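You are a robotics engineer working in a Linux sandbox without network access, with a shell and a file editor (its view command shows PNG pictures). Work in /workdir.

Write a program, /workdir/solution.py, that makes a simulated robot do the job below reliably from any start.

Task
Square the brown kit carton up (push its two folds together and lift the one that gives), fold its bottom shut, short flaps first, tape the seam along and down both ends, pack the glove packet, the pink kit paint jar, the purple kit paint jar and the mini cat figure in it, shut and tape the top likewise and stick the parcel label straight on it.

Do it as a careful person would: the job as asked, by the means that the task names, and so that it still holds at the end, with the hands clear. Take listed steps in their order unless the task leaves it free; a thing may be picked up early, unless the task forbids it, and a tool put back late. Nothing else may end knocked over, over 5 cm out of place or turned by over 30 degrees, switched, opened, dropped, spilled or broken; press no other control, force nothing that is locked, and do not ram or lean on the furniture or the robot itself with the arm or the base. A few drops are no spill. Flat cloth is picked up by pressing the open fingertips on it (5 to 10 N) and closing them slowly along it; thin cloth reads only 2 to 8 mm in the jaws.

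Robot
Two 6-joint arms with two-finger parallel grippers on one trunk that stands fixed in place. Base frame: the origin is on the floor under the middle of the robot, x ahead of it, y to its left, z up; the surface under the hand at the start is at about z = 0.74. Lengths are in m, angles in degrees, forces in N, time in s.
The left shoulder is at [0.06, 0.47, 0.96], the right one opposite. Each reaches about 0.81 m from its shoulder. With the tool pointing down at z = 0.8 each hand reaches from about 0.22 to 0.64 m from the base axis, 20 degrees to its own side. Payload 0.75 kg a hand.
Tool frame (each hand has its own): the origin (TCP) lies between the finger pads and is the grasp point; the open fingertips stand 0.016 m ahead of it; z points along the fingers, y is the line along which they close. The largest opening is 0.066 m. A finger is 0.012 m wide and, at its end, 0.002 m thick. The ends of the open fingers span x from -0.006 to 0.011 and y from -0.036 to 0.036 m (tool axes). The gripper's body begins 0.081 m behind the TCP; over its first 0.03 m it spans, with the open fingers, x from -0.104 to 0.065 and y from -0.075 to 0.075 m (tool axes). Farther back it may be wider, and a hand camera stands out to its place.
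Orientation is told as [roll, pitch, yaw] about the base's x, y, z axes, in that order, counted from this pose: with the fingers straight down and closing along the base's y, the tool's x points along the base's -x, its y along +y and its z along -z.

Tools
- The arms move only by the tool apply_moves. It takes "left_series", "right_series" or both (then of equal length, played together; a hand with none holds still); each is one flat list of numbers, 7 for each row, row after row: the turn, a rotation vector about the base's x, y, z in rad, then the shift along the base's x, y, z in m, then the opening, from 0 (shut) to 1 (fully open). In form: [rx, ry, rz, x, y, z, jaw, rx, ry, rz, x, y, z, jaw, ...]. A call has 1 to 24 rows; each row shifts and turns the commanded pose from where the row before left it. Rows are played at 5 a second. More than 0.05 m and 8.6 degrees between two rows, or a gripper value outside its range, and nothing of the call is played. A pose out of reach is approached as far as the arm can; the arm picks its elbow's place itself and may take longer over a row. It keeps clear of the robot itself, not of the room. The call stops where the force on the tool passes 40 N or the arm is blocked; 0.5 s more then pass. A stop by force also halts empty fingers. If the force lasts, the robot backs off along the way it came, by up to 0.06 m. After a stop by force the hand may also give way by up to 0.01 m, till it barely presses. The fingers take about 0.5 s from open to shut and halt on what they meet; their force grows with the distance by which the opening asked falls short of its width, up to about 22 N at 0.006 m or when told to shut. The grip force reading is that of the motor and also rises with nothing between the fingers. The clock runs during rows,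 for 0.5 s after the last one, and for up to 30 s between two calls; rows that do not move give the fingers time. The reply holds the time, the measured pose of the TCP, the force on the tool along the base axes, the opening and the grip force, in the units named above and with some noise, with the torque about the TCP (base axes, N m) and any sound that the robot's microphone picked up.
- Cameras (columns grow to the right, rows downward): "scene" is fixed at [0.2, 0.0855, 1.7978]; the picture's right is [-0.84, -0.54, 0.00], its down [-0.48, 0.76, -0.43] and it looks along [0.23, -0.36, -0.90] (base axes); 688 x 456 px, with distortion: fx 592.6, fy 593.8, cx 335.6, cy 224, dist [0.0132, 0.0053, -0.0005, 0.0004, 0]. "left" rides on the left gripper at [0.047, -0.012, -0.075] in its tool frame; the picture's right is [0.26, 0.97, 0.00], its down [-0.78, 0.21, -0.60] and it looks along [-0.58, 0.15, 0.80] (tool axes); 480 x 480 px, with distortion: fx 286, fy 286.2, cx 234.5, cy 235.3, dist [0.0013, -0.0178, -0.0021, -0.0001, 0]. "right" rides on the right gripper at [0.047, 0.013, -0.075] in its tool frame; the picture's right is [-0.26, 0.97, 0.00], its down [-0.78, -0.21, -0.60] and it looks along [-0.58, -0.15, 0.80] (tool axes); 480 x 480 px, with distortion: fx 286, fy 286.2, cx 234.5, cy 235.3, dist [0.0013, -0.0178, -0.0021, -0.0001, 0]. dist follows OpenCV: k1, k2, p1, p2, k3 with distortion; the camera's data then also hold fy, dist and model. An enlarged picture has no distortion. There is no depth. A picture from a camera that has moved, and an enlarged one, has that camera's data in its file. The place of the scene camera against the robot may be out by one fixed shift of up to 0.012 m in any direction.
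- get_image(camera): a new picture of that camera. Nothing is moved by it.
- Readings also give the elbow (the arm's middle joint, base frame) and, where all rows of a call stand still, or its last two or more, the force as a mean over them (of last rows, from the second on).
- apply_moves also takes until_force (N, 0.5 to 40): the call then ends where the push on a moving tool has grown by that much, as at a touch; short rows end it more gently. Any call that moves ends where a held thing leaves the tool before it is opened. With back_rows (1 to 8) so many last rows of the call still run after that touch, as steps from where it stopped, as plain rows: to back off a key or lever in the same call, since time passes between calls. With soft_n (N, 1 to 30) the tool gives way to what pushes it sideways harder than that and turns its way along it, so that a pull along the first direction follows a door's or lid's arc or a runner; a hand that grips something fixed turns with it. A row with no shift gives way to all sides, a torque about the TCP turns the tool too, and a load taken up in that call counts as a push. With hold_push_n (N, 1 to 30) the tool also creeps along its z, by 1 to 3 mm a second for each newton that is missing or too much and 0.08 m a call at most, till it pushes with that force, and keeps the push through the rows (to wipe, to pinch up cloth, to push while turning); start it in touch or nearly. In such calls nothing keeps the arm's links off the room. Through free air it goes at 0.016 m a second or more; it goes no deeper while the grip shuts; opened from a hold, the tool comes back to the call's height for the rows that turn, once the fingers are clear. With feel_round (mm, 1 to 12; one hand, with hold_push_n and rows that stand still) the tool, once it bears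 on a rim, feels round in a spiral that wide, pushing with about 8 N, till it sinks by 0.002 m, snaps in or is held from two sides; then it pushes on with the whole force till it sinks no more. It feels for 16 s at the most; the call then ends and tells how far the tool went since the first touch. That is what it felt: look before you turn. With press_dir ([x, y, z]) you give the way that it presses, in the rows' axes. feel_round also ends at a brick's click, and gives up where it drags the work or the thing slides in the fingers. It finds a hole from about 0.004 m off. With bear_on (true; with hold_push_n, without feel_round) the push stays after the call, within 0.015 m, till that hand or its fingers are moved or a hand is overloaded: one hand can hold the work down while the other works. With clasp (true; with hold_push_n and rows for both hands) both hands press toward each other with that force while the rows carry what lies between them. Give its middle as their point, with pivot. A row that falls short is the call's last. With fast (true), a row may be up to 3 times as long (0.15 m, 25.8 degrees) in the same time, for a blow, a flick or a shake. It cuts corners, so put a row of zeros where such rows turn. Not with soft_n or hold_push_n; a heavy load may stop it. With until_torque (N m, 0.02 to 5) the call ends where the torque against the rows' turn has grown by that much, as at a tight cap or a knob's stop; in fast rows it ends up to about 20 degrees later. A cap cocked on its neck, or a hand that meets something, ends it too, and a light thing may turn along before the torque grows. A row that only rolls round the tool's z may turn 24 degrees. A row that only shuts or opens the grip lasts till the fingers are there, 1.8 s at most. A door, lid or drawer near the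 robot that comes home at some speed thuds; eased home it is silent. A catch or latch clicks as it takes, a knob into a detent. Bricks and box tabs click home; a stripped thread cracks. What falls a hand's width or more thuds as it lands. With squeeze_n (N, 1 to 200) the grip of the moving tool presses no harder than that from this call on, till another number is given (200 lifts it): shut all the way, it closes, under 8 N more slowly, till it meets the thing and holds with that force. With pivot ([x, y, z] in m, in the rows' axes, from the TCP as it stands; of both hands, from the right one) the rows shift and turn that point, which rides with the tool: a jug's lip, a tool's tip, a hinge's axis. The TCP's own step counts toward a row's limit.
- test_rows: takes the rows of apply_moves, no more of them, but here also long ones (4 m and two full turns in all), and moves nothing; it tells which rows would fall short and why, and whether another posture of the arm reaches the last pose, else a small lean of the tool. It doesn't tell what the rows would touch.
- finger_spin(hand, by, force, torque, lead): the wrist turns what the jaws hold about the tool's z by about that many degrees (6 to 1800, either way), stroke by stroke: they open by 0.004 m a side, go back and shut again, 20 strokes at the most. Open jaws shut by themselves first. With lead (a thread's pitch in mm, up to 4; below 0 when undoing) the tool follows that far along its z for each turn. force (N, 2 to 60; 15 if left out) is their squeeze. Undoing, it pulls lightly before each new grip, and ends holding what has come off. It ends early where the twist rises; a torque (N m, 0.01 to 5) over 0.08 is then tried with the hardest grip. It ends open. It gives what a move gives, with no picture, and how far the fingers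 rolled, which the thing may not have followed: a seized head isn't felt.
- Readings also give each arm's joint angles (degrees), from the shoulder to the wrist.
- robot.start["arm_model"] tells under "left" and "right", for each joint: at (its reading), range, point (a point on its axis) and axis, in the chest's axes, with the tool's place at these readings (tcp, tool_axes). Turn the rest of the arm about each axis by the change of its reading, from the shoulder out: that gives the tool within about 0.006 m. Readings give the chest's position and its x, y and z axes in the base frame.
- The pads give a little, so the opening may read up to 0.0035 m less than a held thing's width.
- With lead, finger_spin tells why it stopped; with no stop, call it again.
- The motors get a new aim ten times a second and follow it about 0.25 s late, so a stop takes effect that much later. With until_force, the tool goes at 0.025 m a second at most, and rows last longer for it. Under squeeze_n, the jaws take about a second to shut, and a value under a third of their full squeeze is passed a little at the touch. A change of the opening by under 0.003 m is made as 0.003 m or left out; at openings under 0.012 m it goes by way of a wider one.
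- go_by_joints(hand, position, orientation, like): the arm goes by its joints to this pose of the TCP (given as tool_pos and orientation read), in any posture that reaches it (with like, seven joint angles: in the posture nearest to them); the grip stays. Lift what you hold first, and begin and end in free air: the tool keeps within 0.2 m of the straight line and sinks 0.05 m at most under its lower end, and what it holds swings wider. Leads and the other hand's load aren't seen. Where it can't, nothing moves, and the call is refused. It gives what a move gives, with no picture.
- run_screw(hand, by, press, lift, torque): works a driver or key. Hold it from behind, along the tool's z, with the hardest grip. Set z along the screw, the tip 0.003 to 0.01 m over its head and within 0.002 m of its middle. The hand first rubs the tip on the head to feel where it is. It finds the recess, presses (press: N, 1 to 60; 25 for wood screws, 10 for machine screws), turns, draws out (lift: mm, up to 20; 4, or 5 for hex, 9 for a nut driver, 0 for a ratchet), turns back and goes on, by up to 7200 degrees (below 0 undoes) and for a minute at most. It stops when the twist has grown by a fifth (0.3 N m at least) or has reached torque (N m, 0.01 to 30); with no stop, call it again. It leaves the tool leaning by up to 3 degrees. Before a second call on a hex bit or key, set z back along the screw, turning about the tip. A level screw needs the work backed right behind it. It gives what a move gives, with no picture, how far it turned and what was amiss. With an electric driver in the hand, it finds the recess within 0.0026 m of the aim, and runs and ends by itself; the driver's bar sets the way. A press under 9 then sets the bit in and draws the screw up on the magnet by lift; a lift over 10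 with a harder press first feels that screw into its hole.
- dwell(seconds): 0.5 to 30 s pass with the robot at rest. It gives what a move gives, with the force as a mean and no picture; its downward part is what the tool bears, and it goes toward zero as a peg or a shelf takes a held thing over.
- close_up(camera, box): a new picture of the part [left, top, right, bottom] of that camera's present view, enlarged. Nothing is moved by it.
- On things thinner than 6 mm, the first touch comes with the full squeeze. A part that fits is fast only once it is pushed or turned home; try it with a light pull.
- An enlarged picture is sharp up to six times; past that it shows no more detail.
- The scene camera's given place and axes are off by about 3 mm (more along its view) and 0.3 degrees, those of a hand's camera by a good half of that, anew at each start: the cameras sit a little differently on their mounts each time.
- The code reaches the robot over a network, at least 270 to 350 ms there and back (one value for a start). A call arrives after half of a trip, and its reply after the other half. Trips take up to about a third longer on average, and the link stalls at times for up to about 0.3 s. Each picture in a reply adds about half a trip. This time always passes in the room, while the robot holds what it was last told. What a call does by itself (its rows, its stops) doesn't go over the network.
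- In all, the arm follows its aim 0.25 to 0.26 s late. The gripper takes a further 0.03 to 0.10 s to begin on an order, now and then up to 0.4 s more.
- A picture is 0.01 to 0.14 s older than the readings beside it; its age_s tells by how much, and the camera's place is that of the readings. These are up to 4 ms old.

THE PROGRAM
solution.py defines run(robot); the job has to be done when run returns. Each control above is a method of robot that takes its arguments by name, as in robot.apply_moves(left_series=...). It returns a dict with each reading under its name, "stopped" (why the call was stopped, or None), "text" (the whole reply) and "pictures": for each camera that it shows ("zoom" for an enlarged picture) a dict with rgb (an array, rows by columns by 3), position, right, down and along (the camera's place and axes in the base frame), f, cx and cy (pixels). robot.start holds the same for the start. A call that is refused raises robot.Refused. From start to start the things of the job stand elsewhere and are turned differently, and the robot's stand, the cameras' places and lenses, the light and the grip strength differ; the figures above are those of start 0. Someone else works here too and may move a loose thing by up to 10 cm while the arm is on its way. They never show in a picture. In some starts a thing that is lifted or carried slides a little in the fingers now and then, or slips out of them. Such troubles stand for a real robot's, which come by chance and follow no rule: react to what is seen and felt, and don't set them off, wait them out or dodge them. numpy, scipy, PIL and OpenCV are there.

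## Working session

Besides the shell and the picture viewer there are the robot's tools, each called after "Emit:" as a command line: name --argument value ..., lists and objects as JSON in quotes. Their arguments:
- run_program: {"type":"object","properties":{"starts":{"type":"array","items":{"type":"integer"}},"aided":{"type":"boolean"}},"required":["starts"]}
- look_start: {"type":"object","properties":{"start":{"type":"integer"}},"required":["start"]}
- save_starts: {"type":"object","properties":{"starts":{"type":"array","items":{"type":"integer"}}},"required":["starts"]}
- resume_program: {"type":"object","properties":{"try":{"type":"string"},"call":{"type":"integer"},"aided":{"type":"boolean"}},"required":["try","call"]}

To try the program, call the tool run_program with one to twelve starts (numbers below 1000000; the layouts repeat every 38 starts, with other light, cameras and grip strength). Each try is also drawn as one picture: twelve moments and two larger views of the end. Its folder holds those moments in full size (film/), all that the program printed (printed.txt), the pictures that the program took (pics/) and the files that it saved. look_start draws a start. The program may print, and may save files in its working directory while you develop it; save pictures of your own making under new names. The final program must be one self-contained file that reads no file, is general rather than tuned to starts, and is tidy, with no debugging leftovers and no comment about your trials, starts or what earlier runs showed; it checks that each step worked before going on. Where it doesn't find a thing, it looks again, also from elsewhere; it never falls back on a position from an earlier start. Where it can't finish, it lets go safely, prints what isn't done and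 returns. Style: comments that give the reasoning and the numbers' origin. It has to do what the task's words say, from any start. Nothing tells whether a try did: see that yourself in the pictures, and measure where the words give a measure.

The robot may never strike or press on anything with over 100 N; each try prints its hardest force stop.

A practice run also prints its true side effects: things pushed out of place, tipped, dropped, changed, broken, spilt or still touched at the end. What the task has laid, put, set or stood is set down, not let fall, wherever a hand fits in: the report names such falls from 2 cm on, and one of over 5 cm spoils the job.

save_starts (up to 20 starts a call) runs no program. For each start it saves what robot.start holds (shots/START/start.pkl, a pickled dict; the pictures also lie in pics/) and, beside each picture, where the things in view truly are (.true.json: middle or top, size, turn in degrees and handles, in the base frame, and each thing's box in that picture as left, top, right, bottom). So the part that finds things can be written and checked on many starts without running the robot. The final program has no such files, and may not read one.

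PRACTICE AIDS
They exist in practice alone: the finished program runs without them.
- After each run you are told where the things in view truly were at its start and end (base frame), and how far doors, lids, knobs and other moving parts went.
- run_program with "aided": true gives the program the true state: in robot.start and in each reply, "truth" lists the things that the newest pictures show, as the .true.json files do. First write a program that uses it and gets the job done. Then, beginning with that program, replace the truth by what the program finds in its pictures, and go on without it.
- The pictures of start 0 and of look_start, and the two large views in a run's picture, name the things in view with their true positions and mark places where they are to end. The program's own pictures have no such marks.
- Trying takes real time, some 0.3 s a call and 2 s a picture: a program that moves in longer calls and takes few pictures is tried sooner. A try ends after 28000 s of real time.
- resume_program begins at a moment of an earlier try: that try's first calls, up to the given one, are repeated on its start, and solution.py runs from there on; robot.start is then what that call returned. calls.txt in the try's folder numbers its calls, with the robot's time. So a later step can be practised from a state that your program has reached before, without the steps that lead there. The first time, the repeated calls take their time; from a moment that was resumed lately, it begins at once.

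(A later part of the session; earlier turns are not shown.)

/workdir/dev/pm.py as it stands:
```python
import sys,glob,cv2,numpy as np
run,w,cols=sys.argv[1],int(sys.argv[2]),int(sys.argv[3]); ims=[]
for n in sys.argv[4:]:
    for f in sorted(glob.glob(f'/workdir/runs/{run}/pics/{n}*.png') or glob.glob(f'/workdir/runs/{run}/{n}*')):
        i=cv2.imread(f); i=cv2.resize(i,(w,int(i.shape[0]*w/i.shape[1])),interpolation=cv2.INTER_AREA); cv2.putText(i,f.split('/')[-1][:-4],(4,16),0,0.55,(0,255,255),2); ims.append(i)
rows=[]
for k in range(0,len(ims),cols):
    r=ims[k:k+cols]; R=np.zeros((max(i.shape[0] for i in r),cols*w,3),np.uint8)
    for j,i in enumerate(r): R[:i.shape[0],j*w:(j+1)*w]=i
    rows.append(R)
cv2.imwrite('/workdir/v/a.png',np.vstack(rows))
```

View /workdir/runs/127_start234/film.png

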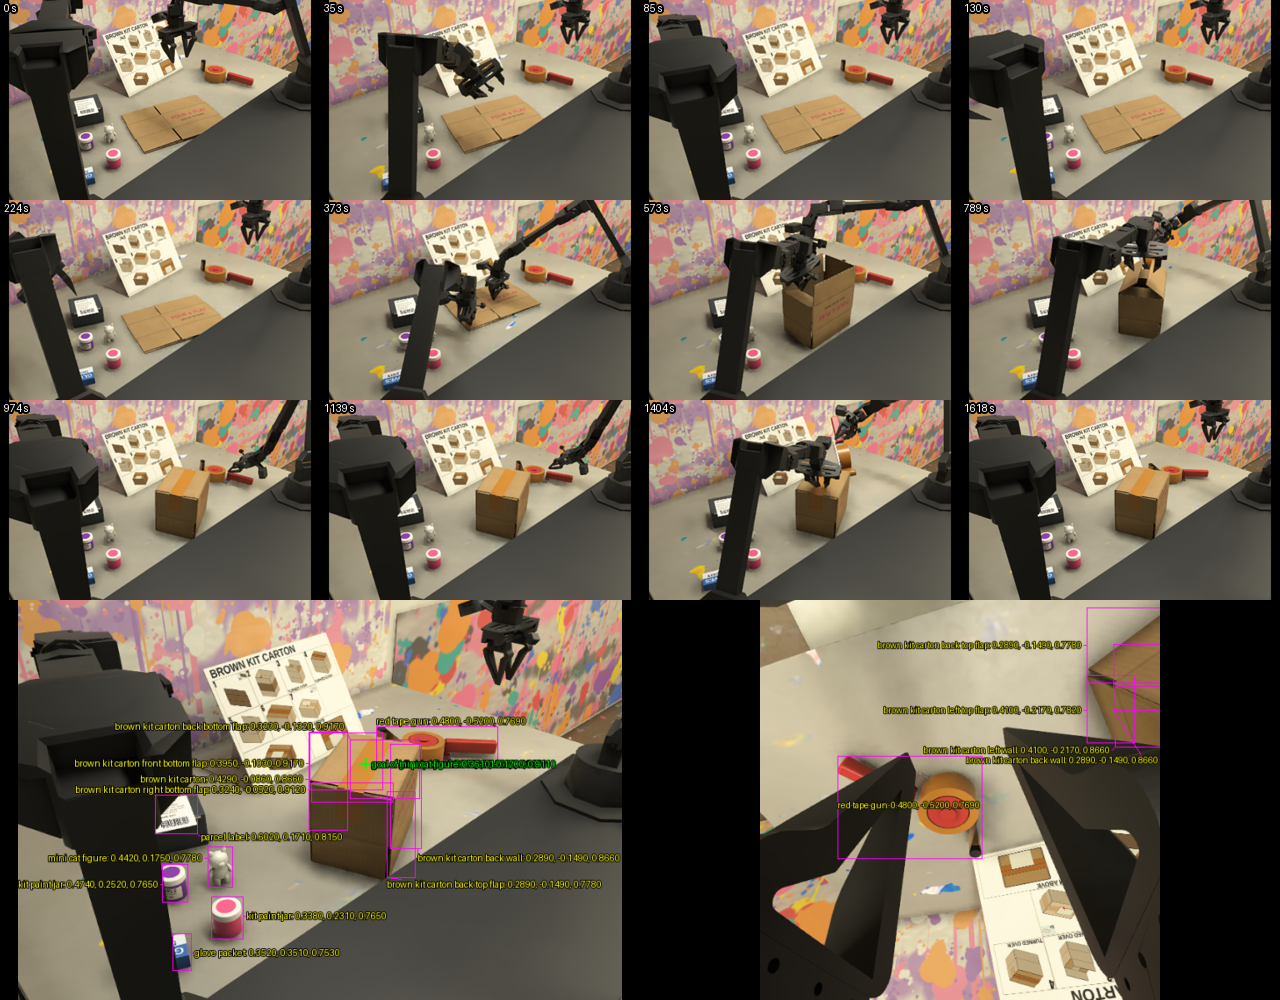

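```bash
cd /workdir && python3 dev/pm.py 127_start234 420 3 379_zoom 446_zoom 477_zoom 492_zoom 579_zoom 593_zoom 687_zoom 786_zoom 871_zoom; sed -n 360,600p runs/127_start234/calls.txt | awk '{printf "%s:%s:%s ", $1,$2,substr($4,1,3); if (NF>4) printf "[%s]", $0}'; cat runs/127_start234/pics/379_zoom.json | head -30
```

```text
360:826.6:app 361:827.9:app 362:829.2:app 363:830.5:app 364:831.8:app 365:833.4:app 366:834.6:app 367:836.3:app 368:840.0:app 369:841.2:app 370:842.5:app 371:843.7:app 372:845.0:app 373:846.2:app 374:847.4:app 375:848.7:app 376:849.9:app 377:851.2:app 378:852.4:app 379:853.6:app 380:854.8:app 381:856.0:app 382:857.1:app 383:858.4:app 384:859.9:app 385:866.0:app 386:869.2:app 387:870.4:app 388:871.6:app 389:873.8:app 390:875.1:app 391:876.3:app 392:877.8:app 393:879.0:app 394:881.6:app 395:883.5:app 396:889.4:app 397:891.1:app 398:891.6:clo 399:896.4:app 400:900.1:app 401:901.6:app 402:903.8:app 403:905.2:app 404:906.4:app 405:907.6:app 406:909.1:app 407:910.6:app 408:911.9:app 409:916.6:app 410:917.8:app 411:919.5:app 412:923.6:app 413:926.7:app 414:927.3:clo 415:933.6:app 416:936.1:app 417:937.4:app 418:938.6:app 419:940.1:app 420:941.5:app 421:942.7:app 422:943.9:app 423:949.8:app 424:951.0:app 425:952.6:app 426:956.7:app 427:959.6:app 428:960.1:clo 429:967.2:app 430:968.9:app 431:970.1:app 432:970.6:get 433:973.9:app 434:975.8:app 435:977.1:app 436:978.3:app 437:979.9:app 438:982.0:app 439:983.7:app 440:989.6:app 441:990.8:app 442:991.3:clo 443:995.4:app 444:996.7:app 445:998.0:app 446:999.2:app 447:1001.0:app 448:1002.9:app 449:1004.4:app 450:1006.0:app 451:1007.4:app 452:1008.9:app 453:1010.5:app 454:1011.8:app 455:1013.0:app 456:1014.3:app 457:1015.6:app 458:1016.9:app 459:1018.1:app 460:1019.5:app 461:1020.8:app 462:1022.2:app 463:1023.6:app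 464:1024.8:app 465:1026.6:app 466:1029.5:app 467:1031.4:app 468:1032.8:app 469:1034.1:app 470:1035.4:app 471:1036.8:app 472:1038.2:app 473:1039.6:app 474:1040.9:app 475:1042.2:app 476:1043.4:app 477:1044.7:app 478:1046.0:app 479:1047.8:app 480:1050.6:app 481:1052.4:app 482:1053.7:app 483:1054.9:app 484:1056.1:app 485:1057.4:app 486:1058.6:app 487:1059.8:app 488:1061.1:app 489:1062.3:app 490:1063.5:app 491:1064.8:app 492:1066.0:app 493:1067.9:app 494:1070.7:app 495:1072.5:app 496:1074.0:app 497:1075.3:app 498:1076.5:app 499:1077.7:app 500:1079.0:app 501:1080.2:app 502:1081.5:app 503:1082.8:app 504:1084.1:app 505:1085.3:app 506:1086.6:app 507:1087.8:app 508:1089.8:app 509:1091.9:app 510:1093.6:app 511:1095.3:app 512:1098.9:app 513:1104.4:app 514:1105.6:app 515:1106.9:app 516:1109.4:app 517:1110.6:app 518:1112.0:app 519:1113.8:app 520:1115.5:app 521:1117.1:app 522:1118.7:app 523:1120.0:go_ 524:1125.9:app 525:1127.7:app 526:1128.9:go_ 527:1129.5:clo 528:1136.7:app 529:1138.1:app 530:1138.7:get 531:1142.2:app 532:1144.1:app 533:1145.3:app 534:1146.9:app 535:1148.9:app 536:1150.6:app 537:1158.5:app 538:1159.8:app 539:1161.0:app 540:1161.6:clo 541:1165.7:app 542:1167.0:app 543:1168.8:app 544:1170.5:app 545:1172.5:app 546:1174.0:app 547:1175.4:app 548:1176.9:app 549:1178.6:app 550:1179.9:app 551:1181.1:app 552:1182.4:app 553:1183.6:app 554:1184.9:app 555:1186.1:app 556:1187.4:app 557:1188.7:app 558:1189.9:app 559:1191.1:app 560:1192.5:app 561:1194.4:app 562:1197.2:app 563:1199.0:app 564:1200.3:app 565:1201.6:app 566:1202.8:app 567:1204.0:app 568:1205.2:app 569:1206.5:app 570:1207.7:app 571:1209.0:app 572:1210.2:app 573:1211.5:app 574:1212.7:app 575:1214.5:app 576:1217.3:app 577:1219.4:app 578:1220.8:app 579:1222.1:app 580:1223.3:app 581:1224.5:app 582:1225.8:app 583:1227.0:app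 584:1228.2:app 585:1229.3:app 586:1230.5:app 587:1231.7:app 588:1232.9:app 589:1234.8:app 590:1237.6:app 591:1239.5:app 592:1240.9:app 593:1242.1:app 594:1243.3:app 595:1244.5:app 596:1245.7:app 597:1246.9:app 598:1248.1:app 599:1249.3:app 600:1250.7:app {"position": [-0.2334, 0.5638, 1.3839], "right": [-0.6794, -0.7337, 0.0], "down": [-0.3815, 0.3533, -0.8542], "along": [0.6267, -0.5804, -0.52], "f": 2217.9, "cx": 94.4, "cy": 416.1, "age_s": 0.048}
```

View /workdir/v/a.png

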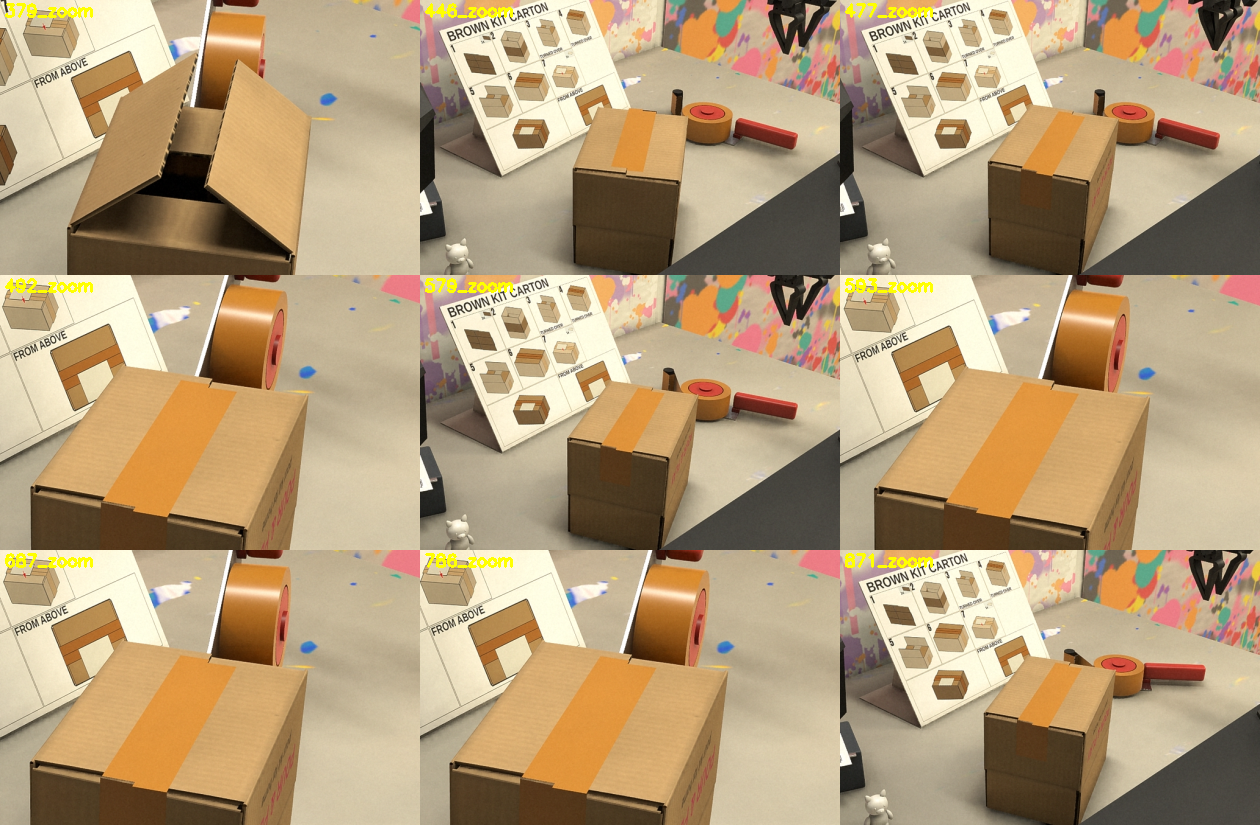

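```bash
cd /workdir && cat src/x_dev.py; cat exp/f3.py; cat dev/ov.sh
```

```text
import pickle,warnings,base64,itertools,zlib,sys,traceback
TOPCLASS=[c for c in list(globals().values()) if isinstance(c,type) and issubclass(c,Body)][-1]
warnings.simplefilter('ignore')
V=vec; P=itertools.product
def r3(v,n=3): return np.round(np.asarray(v,float),n).tolist() if n else np.round(v).astype(int).tolist()
def mm(v): return r3(np.asarray(v)*1e3,0)
def log(*a):
    with open('log.txt','a') as f: print(*a,file=f)
def freeze(o):
    n=type(o).__name__
    if n=='View': return ('@',n,dict(K=o.K,given=o.given,T=o.T,free=np.ones(o.free.shape,np.uint8),side=None))
    if n in ('Arm','Tube','Box'): return ('@',n,freeze(o.__dict__))
    return {k:freeze(v) for k,v in o.items()} if isinstance(o,dict) else o
def thaw(o):
    if isinstance(o,tuple) and len(o)==3 and isinstance(o[0],str) and o[0]=='@':
        n=object.__new__(globals()[o[1]]); n.__dict__.update(thaw(o[2])); return n
    return {k:thaw(v) for k,v in o.items()} if isinstance(o,dict) else o
def true_tube(T):
    """T: name -> truth entry. The flat frame (6 dof) and the angle."""
    g=lambda k:T.get('brown kit carton '+k); W=[g(w+' wall')['now'] if w!='back' else 180-g('back wall')['now'] for w in ('left','right','back') if g(w+' wall')]
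    if not W: return None
    a=np.mean(W); u=V(cos(a),0,sin(a)); n=V(-sin(a),0,cos(a)); M={'front':V(0.11,0,BOARD),'back':V(0.11,0,BOARD)+0.15*u,'left':V(0,0,BOARD)+0.075*u,'right':V(0.22,0,BOARD)+0.075*u}
    O={'back':Z,'left':n,'right':-n}; A=[];B=[]
    for w,p in M.items():
        h=0.051 if w in ('front','back') else 0.047
        for end,s in (('top',1),('bottom',-1)):
            t=g(f'{w} {end} flap')
            if t: A.append(p+s*h*Y); B.append(t['pivot'])
        t=g(w+' wall')
        if t: A.append(p+O[w]*BOARD/2); B.append(t['centre'])
    if 'brown kit carton' in T: A.append(M['front']-Z*BOARD/2); B.append(T['brown kit carton']['centre'])
    if len(A)<4: return None
    A,B=np.array(A),np.array(B); R=Rotation.align_vectors(B-B.mean(0),A-A.mean(0))[0].as_matrix()
    return Tube(pose(B.mean(0)-R@A.mean(0),R),a)
def true_box(T,like,gauge):
    t=true_tube(T)
    if t is None: return None
    t.frame=gauge@t.frame
    if isinstance(like,Tube): return t
    b=t.as_box(); end='bottom'
    if b.frame[2,2]<0: b.frame=b.frame@pose((0,0,-HEIGHT),rot(Y,180)); b.skew=-b.skew; end='top'
    if b.frame[:3,0]@like.frame[:3,0]<0: b.frame=b.frame@pose(R=rot(Z,180))
    b.flaps=dict(like.flaps); b.seen=[]
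    for w in ('front','back','left','right'):
        f=T.get(f'brown kit carton {w} {end} flap')
        if f: k=min(SIDES,key=lambda k:norm(b.hinge(k,0)[:3,3]-at(gauge,f['pivot']))); b.flaps[k]=f['now']; b.seen.append(k)
    return b
def show(b):
    if b is None: return 'none'
    K=b.frame; s=f"{mm(K[:3,3])} h{heading(K[:3,0]):.1f}"+(f" tilt{np.degrees(np.arccos(min(K[2,2],1))):.0f}" if K[2,2]<0.9995 else '')
    return s+(f" a{b.angle:.1f}" if isinstance(b,Tube) else f" sk{b.skew:.1f} "+' '.join(f"{k[0]}{v:.0f}{'' if k in getattr(b,'seen',SIDES) else '?'}" for k,v in b.flaps.items()))
class Bot(TOPCLASS):
    cheat=False; verbose=False
    def __init__(s,robot,states=()):
        st=[x for x in states if abs(x['t']-robot.start['t'])<0.02] or ([min(states,key=lambda x:np.abs(x['arms']['left'][2]['q']-np.delete(robot.start['left_joint angles'],2)).sum())] if states and robot.start['t']>0 else [])
        if st:
            s.__dict__.update(thaw(st[0])); s.robot=robot; s.left,s.right=s.arms['left'],s.arms['right']; log('resumed',s.n); s.__dict__.setdefault('homes',{h:s.choose_home(h) for h in HANDS})
        else:
            s.n=0; s.t=0; s.truth={}; s.now={}; s.gauge=np.eye(4); s.done=[]; s.tag=''; TOPCLASS.__init__(s,robot); s.note(robot.start)
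    def ck(s,name):
        pickle.dump(freeze({k:v for k,v in s.__dict__.items() if k not in ('robot','left','right','last','verbose','cheat','overview')}),open(f'ck_{name}.pkl','wb')); open('cks.txt','a').write(f'{name} {s.n} {s.t:.0f}\n')
    def note(s,r):
        if r.get('truth') and r.get('pictures'):
            s.now={}
            for t in r['truth']: s.now[t['name']+('2' if t['name'] in s.now else '')]=t
            s.truth.update(s.now)
        elif r.get('truth'):
            s.now={}
            for t in r['truth']: s.now[t['name']+('2' if t['name'] in s.now else '')]=t
    def call(s,name,**k):
        r=TOPCLASS.call(s,name,**k); s.n+=1; s.t=r.get('t',s.t); s.note(r); s.last=r
        extra=[l for l in r['text'].split('\n') if l and not l.startswith(('left_','right_','chest','t:','taken')) and 'joints allow' not in l and 'of its own' not in l and 'so far' not in l and ('heard' not in l or 'thud' in l) and l!=r['stopped']]
        if extra or r['stopped']: log(s.n,'!!',re.sub(r'stopped in|: the force on the tool passed its limit|\(the readings.*stop\)|; the commanded pose.*|hand|, approached as far as the arm can','',f"{r['stopped'] or ''} {extra or ''}"),s.where())
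        for c,p in (r.get('pictures') or {}).items():
            p=dict(p,rgb=cv2.imencode('.png',np.asarray(p['rgb'],np.uint8))[1])
            pickle.dump(dict(pic=p,cam=k.get('camera'),state=freeze({k:v for k,v in s.__dict__.items() if k in ('arms','box','places','gauge','front','left_edge','overhead_fix','mounts','mount_fix','homes')}),truth=r.get('truth'),tag=s.where()),open(f'shot_{s.n:04d}.pkl','wb'))
        return r
    def where(s):
        return '>'.join(dict.fromkeys(f.name for f in traceback.extract_stack() if hasattr(TOPCLASS,f.name) and f.name not in ('call','play','move','swing','look','look_down','find_box','best')))
    def tb(s): return true_box(s.now,s.box,s.gauge)
    def say(s,tag='',hands=HANDS):
        log(s.n,tag,*[f"{h[0].upper()}{mm(s.arms[h].lag)}w{s.arms[h].width*1e3:.1f}" for h in hands],show(s.tb()))
    def rate(s,*a,**k): s.found=TOPCLASS.rate(s,*a,**k); return s.found
    def best(s,side,make,*a,**k):
        o=TOPCLASS.best(s,side,make,*a,**k); s.rate(side,[make(*o)],*a[1:4])
        if s.verbose==1 or s.found[0]<0.004: log(s.n,'best',s.where(),side,[r3(x,2) if np.ndim(x)<2 else '.' for x in o],mm(s.found[0]))
        return o
    def trace(s,*a,**k):
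        s.tr=True; r=TOPCLASS.trace(s,*a,**k); s.tr=False; return r
    def move(s,*a,**k):
        r=TOPCLASS.move(s,*a,**k)
        print(s.n,s.where(),*[f"{h[0].upper()}{mm(s.arms[h].lag)}w{s.arms[h].width*1e3:.1f}" for h in HANDS],show(s.tb()) if s.box else '',file=open('moves.txt','a'))
        return r
    def survey(s):
        TOPCLASS.survey(s); s.call('get_image',camera='scene'); t=true_tube(s.now)
        if t: s.gauge=s.box.frame@inv(standing(*t.frame[:2,3],TABLE,heading(t.frame[:3,0])))
        log('flat',show(s.box),'gauge',mm(at(s.gauge,(0.4,-0.1,TABLE))-V(0.4,-0.1,TABLE)),f'{heading(s.gauge[:3,0]):.1f} edges {s.front:.3f} {s.left_edge:.3f}',*[f'{n[:4]}{s.off(n)}' for n in s.places if n!=LEAFLET])
    def true_place(s,name,like=None):
        like=s.places[name] if like is None else like
        key={PACKET:'glove packet',CAT:'mini cat figure',FEEDER:'parcel label',EMPTY:'none',GUN:'red tape gun'}.get(name,'jar')
        L=[s.gauge@pose(t['centre'],rot(Z,t['yaw']))@pose((0.0365,0.009,0) if name==GUN else (0,0,0)) for k,t in s.now.items() if key in k and 'centre' in t]
        return min(L,key=lambda K:norm((K-like)[:3,3])) if L else None
    def off(s,name):
        K=s.true_place(name)
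        return '?' if K is None else mm((s.places[name]-K)[:2,3])+([] if 'jar' in name else [round(wrap(heading(s.places[name][:3,0])-heading(K[:3,0]),180))])
    def check_place(s,side,name):
        r=TOPCLASS.check_place(s,side,name); (r is None or s.verbose==1 or name in (GUN,FEEDER) and max(np.abs(s.off(name)) if s.off(name)!='?' else [0])>3) and log(s.n,'check',name[:4],None if r is None else 'ok',s.off(name)); return r
    def find_again(s,name):
        TOPCLASS.find_again(s,name); log(s.n,'AGAIN',name,mm(s.places[name][:3,3]),s.off(name))
    def carry(s,side,name,plan,*a):
        r=TOPCLASS.carry(s,side,name,plan,*a); (not r or s.verbose==1) and log(s.n,'carry',side,name[:4],r,mm(plan[2][:3,3]),'lean',round(np.degrees(np.arccos(min(1,-plan[0][2,2]))))); return r
    def report(s,t): log(s.n,'RETRY',t,traceback.format_exc().count('') and '>'.join(f.name for f in traceback.extract_tb(sys.exc_info()[2])[1:]))
    def find_box(s,**k):
        K=s.box.frame; est=dict(getattr(s.box,'flaps',{}))
        try: TOPCLASS.find_box(s,**k)
        finally:
            t=s.tb(); b=s.box; e=''
            if t:
                m=FLAT_MIDDLE if isinstance(b,Tube) else 0*X; d=(at(b.frame,m)-at(t.frame,m))[:2]; h=wrap(heading(b.frame[:3,0])-heading(t.frame[:3,0]))
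                if norm(d)>0.003 or abs(h)>1.2: e+=f' ERR{mm(d)},{h:.1f}'
                e+=''.join(f' {n[0]}~{b.flaps[n]:.0f}' for n in est if abs(b.flaps[n]-t.flaps[n])>5)+(f' a~{b.angle:.0f}' if not est and abs(b.angle-t.angle)>5 else '')
                d=(t.frame-K)[:2,3]; h=wrap(heading(t.frame[:3,0])-heading(K[:3,0]))
                if norm(d)>0.008 or abs(h)>3: e+=f' moved{mm(d)},{h:.0f}'
            log(s.n,s.where().replace('>insist','').split('>')[-1][:9],re.sub(r', (7[34].|91.|84.)\]',']',show(t)+e).replace(', ',','))
    def unbend(s,st,fl,*a):
        t=s.tb(); TOPCLASS.unbend(s,st,fl,*a)
        if s.verbose==1: log(s.n,'unbend',*[f'{n} est {abs(s.box.flaps[n])*1.445+17:.0f} true {t.flaps[n] if t else 0:.0f}' for n in fl.values()])
    def plan_room(s): r=TOPCLASS.plan_room(s); any(r) and log(s.n,'ROOM',r); return r
    def push_feeder(s,g,w): n=FEEDER if FEEDER in s.places else EMPTY; a=s.places[n]; TOPCLASS.push_feeder(s,g,w); a is not s.places[n] and log(s.n,'pushed',mm(at(inv(g),s.places[n][:3,3])),round(heading((inv(g)@s.places[n])[:3,0])))
    def pin_ledge(s,w,h): r=TOPCLASS.pin_ledge(s,w,h); log(s.n,'pin',*w,f'h{h*1e3:.1f} miss {r*1e3:.1f} e{s.err*1e3:.0f}',mm(s.left.lag)); return r
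    def feel_table(s,*a): s.err=TOPCLASS.feel_table(s,*a); return s.err
    def true_gun(s):
        t=s.now.get('red tape gun'); N=s.right.tcp@inv(GUN_HOLD)
        if not t: return None
        c,h=at(s.gauge,t['centre']),at(s.gauge,t['handles'][0])
        f=lambda p:np.r_[(N[:3,:3]@spin(p)@V(-.0936,-.0176,0)-(h-c))*1e3,np.degrees(np.arccos((N[:3,:3]@spin(p))[2,2]))-t['tilt'],p*0.01]
        p=least_squares(f,np.ones(3)*.1).x; R=N[:3,:3]@spin(p); s.inhand=p
        return pose(c+R@V(.0365,.009,0),R)
    def gunsay(s,tag='',face=None,file='log.txt'):
        log=lambda *a:print(*a,file=open(file,'a'))
        G=s.true_gun(); b=s.tb()
        if G is None or b is None: return log(s.n,tag,'?')
        N=s.right.tcp@inv(GUN_HOLD); p=at(inv(b.frame),at(G,ROLLER))
        if face: p=V((p-face[0])@face[1],p[1],(p-face[0])@face[2])
        log(s.n,tag,mm(p),'in hand',r3(s.inhand,0),mm(at(inv(N),at(G,ROLLER))-ROLLER),'box',mm(at(inv(s.box.frame),b.frame[:3,3])))
    def sight_gun(s):
        TOPCLASS.sight_gun(s); G=s.true_gun(); log(s.n,f'sight droop {-np.degrees(turn_between(GUN_HOLD,s.hold))[1]:.1f}','' if G is None else f'true {s.inhand[1]:.1f}')
    def roll(s,face,along,slope,off):
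        r=TOPCLASS.roll(s,face,along,slope,off); k='F' if face is END else 'S'
        if isinstance(s.verbose,str) and k in s.verbose: s.gunsay(f'{k} {along*1e3:.0f} {off*1e3:.0f} {r or ""}',face)
        s.gunsay(f'{k} {along*1e3:.0f} {off*1e3:.0f} {r or ""}',face,'rolls.txt')
        s.tag+=(' '+k if off>0.01 and s.tag[-1:]!=k else '')+''.join(f" {'' if x=='rip' else x}{along*1e3:.0f}" for x in r)
        if r and off<0.01 and 'red tape gun' in s.now and s.tb(): G=s.true_gun(); s.lat=getattr(s,'lat',[])+[(at(inv(s.tb().frame),at(G,ROLLER))[1]*1e3,s.inhand[2])]
        return r
    def seam_taped(s): r=TOPCLASS.seam_taped(s); t=s.tb(); t and r!=(t.flaps['left']>80) and log(s.n,'TAPE CHECK WRONG',r); return r
    def travel(s,side,T,boxes,width=None):
        q=s.arms[side].joints_for(T,0.005); c=1 if q is None else s.room(side,boxes,width).clearance(q)
        c<0.003 and log(s.n,'tight travel',s.where(),side,mm(c)); return TOPCLASS.travel(s,side,T,boxes,width)
    def tape(s):
        s.tag=''; s.lat=[]
        try: return TOPCLASS.tape(s)
        finally: log(s.n,'tape',re.sub(r'(?<=\d) (?=-?\d)',',',s.tag),*(['| lat,rot',r3(np.min(s.lat,0),0),r3(np.max(s.lat,0),0)] if s.lat else []))
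    def pack(s): TOPCLASS.pack(s); s.go_home(*HANDS); s.look_down(s.box.frame[:3,3],0.15); s.inbox()
    def stick_label(s):
        TOPCLASS.stick_label(s); t=s.now.get('parcel label'); K=s.tb().frame; log(s.n,'LABEL',t and (mm(at(inv(K)@s.gauge,t['centre'])),round(wrap(t['yaw']+heading(s.gauge[:3,0])-heading(K[:3,0])+90,180)-90*0),t['tilt']))
    def find_label(s,v,pat,near):
        r=TOPCLASS.find_label(s,v,pat,near); t=s.now.get('parcel label'); K=s.box.frame
        log(s.n,f'label seen {r[0]:.2f}',mm(at(inv(K),r[1][:3,3])),round(wrap(heading((inv(K)@r[1])[:3,0])+90,180),1),'true',t and (mm(at(inv(K)@s.gauge,t['centre'])),round(wrap(t['yaw']+heading(s.gauge[:3,0])-heading(K[:3,0])+90,180)),t['tilt']),s.label_hold,'box',s.tb() and mm(at(inv(K),s.tb().frame[:3,3]))); return r
    def seal_bottom(s): s.seal()
    def seal_top(s): s.seal()
    def inbox(s):
        log(s.n,'in box',[(k[:5],mm(at(inv(s.box.frame)@s.gauge,V(*t['centre']))),round(wrap(t['yaw']-heading(s.box.frame[:3,0]),180)),t['tilt']) for k,t in s.now.items() if ('jar' in k or 'cat' in k or 'glove' in k) and 'centre' in t])
    def steps(s,*names):
        for n in names:
            if n in s.done: continue
            try: getattr(s,n)()
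            except Exception as e: log('TROUBLE' if isinstance(e,Trouble) else 'ERROR',n,repr(e),'>'.join(f'{f.name}' for f in traceback.extract_tb(e.__traceback__)[1:]),'' if isinstance(e,Trouble) else traceback.extract_tb(e.__traceback__)[-1].line); s.call('get_image',camera='scene'); return False
            s.done.append(n); s.ck(n)
        return True
ALL='survey make_room square_up shut_bottom seal_bottom swivel flip fill shut_top seal_top take_label stick_label put_back'.split()
def run(robot):
    b=Bot(robot,STATES); b.steps(*ALL)
for d in runs/$1_start*; do echo "== $(basename $d) $(tail -1 $d/cks.txt)"; grep -E 'TROUBLE|ERROR|RETRY|!!|AGAIN|LABEL|WRONG|pushed|carry|ROOM' $d/log.txt | cut -c1-${2:-200}; done
```

```bash
cd /workdir && grep -l "stick to the end" runs/12*/log.txt runs/11[5-9]*/log.txt runs/12*/printed.txt 2>/dev/null; for d in runs/122_start*; do echo $d; grep -E "^[0-9]+ (tape |sight)" $d/log.txt | sed -E 's/ S .*\|/ |/' | cut -c1-110 | paste - - ; done
```

```text
runs/121_start14/log.txt
runs/122_start147/log.txt
runs/116_start22/log.txt
runs/117_start36/log.txt
runs/117_start6/log.txt
runs/118_start21/log.txt
runs/123_start224/printed.txt
runs/123_start225/printed.txt
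runs/127_start234/printed.txt
runs/127_start237/printed.txt
runs/122_start114
414 sight 0.67 droop 6.2 true 6.3	466 tape  F -38,-24,-3,17 | lat,rot [4, 0] [14, 3]
523 sight 0.70 droop 9.2 true 8.2	572 tape  F -31,-24,-3,17 | lat,rot [-5, 0] [1, 4]
874 sight 0.65 droop 4.2 true 3.6	925 tape  F -52 snap-38,-38,-31,-10 | lat,rot [-3, 0] [6, 2]
986 sight 0.67 droop 6.7 true 5.9	1037 tape  F -52 snap-38,-38,-31,-10,10 | lat,rot [-4, 0] [6, 3]
runs/122_start116
300 sight 0.69 droop 1.7 true 3.2	350 tape  F -31,-17,4 | lat,rot [-5, -1] [0, 5]
407 sight 0.77 droop 1.7 true 2.3	461 tape  F -24,-10,11 | lat,rot [-2, -1] [3, 7]
760 sight 0.74 droop 1.5 true 2.6	812 tape  F -52,-45 snap-31,-31,-24,-3,17 | lat,rot [-6, -1] [-1, 4]
873 sight 0.78 droop 2.0 true 3.0	925 tape  F -52,-45 snap-31,-31,-17,-3,17 | lat,rot [-6, -1] [0, 5]
runs/122_start119
286 sight 0.76 droop 3.3 true 3.3	337 tape  F -24,-17,4,24 | lat,rot [-1, -1] [9, 6]
395 sight 0.75 droop 3.5 true 4.0	448 tape  F -31,-17,4 | lat,rot [-2, -1] [4, 6]
752 sight 0.77 droop 5.0 true 5.1	802 tape  F -52 snap-31,-31,-24,-3 | lat,rot [-7, 0] [1, 5]
857 sight 0.75 droop 2.8 true 3.8	911 tape  F -52,-38 snap-24,-24,-10,11 | lat,rot [0, 0] [12, 7]
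runs/122_start123
345 sight 0.45 droop 3.0 true 3.6	395 tape  F -31,-17,-3 | lat,rot [-7, -1] [5, 4]
451 sight 0.76 droop 8.8 true 7.6	504 tape  F -31,-17,4 | lat,rot [-1, 0] [10, 6]
809 sight 0.46 droop 3.0 true 4.0	861 tape  F -52,-45 snap-31,-31,-17,-3 | lat,rot [-6, -1] [7, 5]
920 sight 0.71 droop 5.5 true 4.7	972 tape  F -52 snap-31,-31,-24,-3 | lat,rot [-3, 0] [7, 5]
runs/122_start127
324 sight 0.77 droop 1.0 true 3.3	375 tape  F -38,-31,-10 | lat,rot [-8, -1] [1, 1]
438 sight 0.78 droop 0.7 true 3.4	490 tape  F -38,-24,-3 | lat,rot [-10, -1] [3, 3]
814 sight 0.75 droop 0.7 true 2.8	864 tape  F -52 snap-38,-38,-24,-3 | lat,rot [-12, 0] [0, 3]
921 sight 0.78 droop 0.7 true 2.9	971 tape  F -52 snap-38,-38,-24,-3 | lat,rot [-10, 0] [1, 3]
runs/122_start136
304 sight 0.75 droop 2.0 true 3.1	356 tape  F -24,-10,11,31 | lat,rot [3, -1] [12, 7]
445 sight 0.76 droop 2.2 true 3.4	498 tape  F -31,-17,4,24 | lat,rot [-3, -1] [6, 6]
798 sight 0.80 droop 2.5 true 3.8	849 tape  F -52,-38 snap-17,-17,-10,4 | lat,rot [-2, -1] [6, 7]
924 sight 0.77 droop 2.5 true 3.0	977 tape  F -52,-38 snap-31,-31,-17,4,24 | lat,rot [-5, -1] [9, 6]
runs/122_start14
331 sight 0.33 droop 3.0 true 3.8	382 tape  F -38,-31,-10,10 | lat,rot [-3, -1] [6, 1]
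440 sight 0.37 droop 3.0 true 2.9	491 tape  F -31,-17,4 | lat,rot [-3, -1] [8, 4]
802 sight 0.44 droop 3.0 true 2.9	852 tape  F -52 snap-38,-38,-24,-10 | lat,rot [-4, -1] [8, 2]
928 sight 0.45 droop 3.0 true 1.4	982 tape  F -52 snap-52,-52 snap-38,-38,-3,11 | lat,rot [-3, -1] [11, 4]
runs/122_start142
290 sight 0.63 droop 1.7 true 3.3	341 tape  F -31,-24,-3,17 | lat,rot [-6, -1] [-4, 4]
415 sight 0.78 droop 2.2 true 3.8	468 tape  F -24,-10,11 | lat,rot [-8, -1] [0, 7]
800 sight 0.70 droop 1.0 true 2.7	852 tape  F -52 snap-31,-31,-24,-3 | lat,rot [-10, -1] [-4, 4]
923 sight 0.75 droop 2.0 true 3.6	974 tape  F -52,-38 snap-31,-31,-17,4,24 | lat,rot [-5, -1] [9, 6]
runs/122_start147
392 sight 0.80 droop 5.5 true 6.3	442 tape  F -31,-17,-3,17 | lat,rot [-1, -1] [3, 5]
502 sight 0.74 droop 2.0 true 3.5	568 tape  F
600 sight 0.74 droop 3.0 true 3.8	650 tape  F -31,-17,4 | lat,rot [-5, -1] [5, 6]
967 sight 0.78 droop 2.8 true 4.0	1019 tape  F -52,-38 snap-31,-31,-17,4 | lat,rot [-2, -1] [7, 6]
1077 sight 0.75 droop 3.5 true 4.9	1128 tape  F -52,-38 snap-31,-31,-17,4 | lat,rot [-1, -1] [7, 6]
runs/122_start150
297 sight 0.78 droop 3.0 true 3.8	350 tape  F -31,-17,4,24 | lat,rot [-5, -1] [3, 5]
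420 sight 0.79 droop 2.5 true 3.4	487 tape  F -17,4 F snap-52,-24,-10,11 | lat,rot [-9, -1] [2, 8]
788 sight 0.77 droop 3.3 true 4.2	856 tape  F -52,-38 snap-24,-24,11 F snap-52,-52,-38 snap-24,-24,-10,11 | lat,rot [-14, -1] [6, 8]
924 sight 0.78 droop 4.7 true 4.3	977 tape  F -52,-31 snap-31,-31,-17,18 | lat,rot [-6, -1] [-1, 7]
runs/122_start30
386 sight 0.47 droop 3.0 true 2.5	434 tape  F -38,-24,-10,10 | lat,rot [-4, -1] [0, 2]
489 sight 0.66 droop 7.8 true 6.5	541 tape  F -17,-10,11,31 | lat,rot [-7, -1] [8, 6]
874 sight 0.48 droop 3.0 true 5.5	926 tape  F -52 snap-38,-38,-24,-3 | lat,rot [-14, -1] [-7, 3]
982 sight 0.74 droop 5.0 true 4.2	1032 tape  F -52 snap-31,-31,-24,-3 | lat,rot [-6, -1] [5, 5]
runs/122_start31
```

```bash
cd /workdir && awk '$1>=505 && $1<=570' runs/122_start147/rolls.txt | cut -c1-120 | awk 'NR%2==1'; grep -E "^(4[4-9][0-9]|5[0-9][0-9]|60[0-9]) " runs/122_start147/log.txt | cut -c1-200; echo; grep -E -B3 -A3 "stick to the end" runs/121_start14/log.txt | cut -c1-200
```

```text
512 F -52 15  [-57, -2, 10] in hand [0, 3, 1] [3, 3, -7] box [-5, -1, 0]
514 F -45 -18  [-74, 7, 0] in hand [-3, 1, 7] [6, 27, 2] box [-5, -1, 0]
516 F -31 -18  [-57, 17, 0] in hand [-6, -1, 8] [6, 29, 10] box [-5, -1, 0]
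518 F -17 -18  [-43, 22, 1] in hand [-8, -3, 8] [5, 30, 16] box [-5, -1, 0]
520 F -3 -18  [-29, 22, 1] in hand [-7, -3, 8] [5, 30, 16] box [-5, -1, 0]
522 F 11 -18  [-15, 21, 0] in hand [-7, -3, 8] [5, 30, 16] box [-5, -1, 0]
524 F 25 -18  [0, 21, 0] in hand [-7, -3, 8] [5, 30, 17] box [-5, -1, 0]
526 F -52 15  [-70, 15, 24] in hand [-7, -4, 6] [4, 26, 21] box [-5, -1, 0]
528 F -45 -22  [-75, 20, 1] in hand [-9, -5, 7] [5, 30, 25] box [-5, -1, 0]
530 F -31 -22  [-58, 21, 1] in hand [-8, -6, 8] [4, 33, 26] box [-5, -1, 0]
532 F -17 -22  [-43, 26, 2] in hand [-9, -7, 8] [3, 32, 30] box [-5, -1, 0]
534 F -3 -22  [-29, 26, 2] in hand [-10, -6, 8] [3, 32, 29] box [-5, -1, 0]
536 F 11 -22  [-16, 26, 1] in hand [-9, -6, 8] [4, 31, 28] box [-5, -1, 0]
538 F 25 -22  [3, 28, -1] in hand [-11, -7, 7] [3, 31, 34] box [-5, -1, 0]
540 F -52 15  [-70, 45, 27] in hand [-9, -7, 6] [3, 28, 32] box [-5, -1, 0]
542 F -45 -22  [-71, 49, 0] in hand [-9, -8, 6] [3, 27, 35] box [-5, -1, 0]
544 F -31 -22  [-57, 47, 1] in hand [-9, -8, 7] [3, 31, 33] box [-5, -1, 0]
546 F -17 -22  [-42, 52, 1] in hand [-10, -9, 7] [1, 30, 37] box [-5, -1, 0]
548 F -3 -22  [-29, 50, 1] in hand [-10, -9, 7] [2, 31, 36] box [-5, -1, 0]
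550 F 11 -22  [-14, 50, 1] in hand [-10, -9, 7] [2, 31, 36] box [-5, -1, 0]
552 F 25 -22  [8, 56, -7] in hand [-10, -10, 6] [2, 28, 40] box [-5, -1, 0]
554 F -52 15  [-69, 37, 29] in hand [-9, -9, 6] [2, 26, 38] box [-5, -1, 0]
556 F -45 -27  [-72, 47, 1] in hand [-10, -12, 7] [0, 30, 47] box [-5, -1, 0]
558 F -31 -27  [-57, 49, 1] in hand [-10, -12, 7] [-1, 32, 48] box [-5, -1, 0]
560 F -17 -27  [-44, 49, 2] in hand [-10, -12, 8] [0, 34, 47] box [-5, -1, 0]
562 F -3 -27  [-29, 51, 3] in hand [-11, -13, 8] [-1, 36, 51] box [-5, -1, 0]
564 F 11 -27  [-15, 50, 1] in hand [-10, -12, 8] [0, 35, 49] box [-5, -1, 0]
566 F 25 -27  [0, 51, 2] in hand [-11, -13, 8] [-1, 35, 51] box [-5, -1, 0]
568 F 45 20  [29, 53, 34] in hand [-10, -13, 6] [-1, 28, 51] box [-5, -1, 0]
442 tape  F -31,-17,-3,17 S -81,-63,-46,-28,-10,7,24,41,66,83,100 | lat,rot [-1, -1] [3, 5]
456 tape_end [348,-126] h125.6 sk2.0 n94 f92 l90 r90 n~102
473 place_box [360,-114] h19.0 sk2.0 n92 f94 l90 r90 n~102 moved[0,1],-7
487 place_box [357,-113] h111.2 sk2.0 n91 f94 l90 r90 n~102 moved[-3,2],-7
502 sight 0.74 droop 2.0 true 3.5
568 tape  F
568 RETRY Trying again, as the tape does not stick to the end of the carton. step>tape>tape>tape_up
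588 tape_end [357,-116] h111.6 sk2.0 n91 f94 l90 r90 n~102
600 sight 0.74 droop 3.0 true 3.8

918 check tape ok [2, 4, 1]
929 sight 0.38 droop 3.0 true 0.6
980 tape  F -52 F snap45 F -52,-45 snap11,11 F snap-52,-52 F snap45 | lat,rot [11, 0] [14, 4]
980 RETRY Trying again, as the tape does not stick to the end of the carton. step>tape>tape>tape_up
996 tape_end [361,-110] h119.9 sk-2.6 n91 f94? l90 r90?
999 check tape ok [1, 4, 1]
1009 sight 0.41 droop 3.0 true 3.1
1060 tape  F -52 snap18,18 F snap-52,-52 F snap45 F | lat,rot [11, 3] [12, 5]
1060 RETRY Trying again, as the tape does not stick to the end of the carton. step>tape>tape>tape_up
1079 tape_end [361,-111] h119.9 sk-2.6 n91 f94? l90 r90? ERR[-3,1],0.1
1082 check tape ok [1, 4, 2]
1090 sight 0.39 droop 3.0 true 3.0
```

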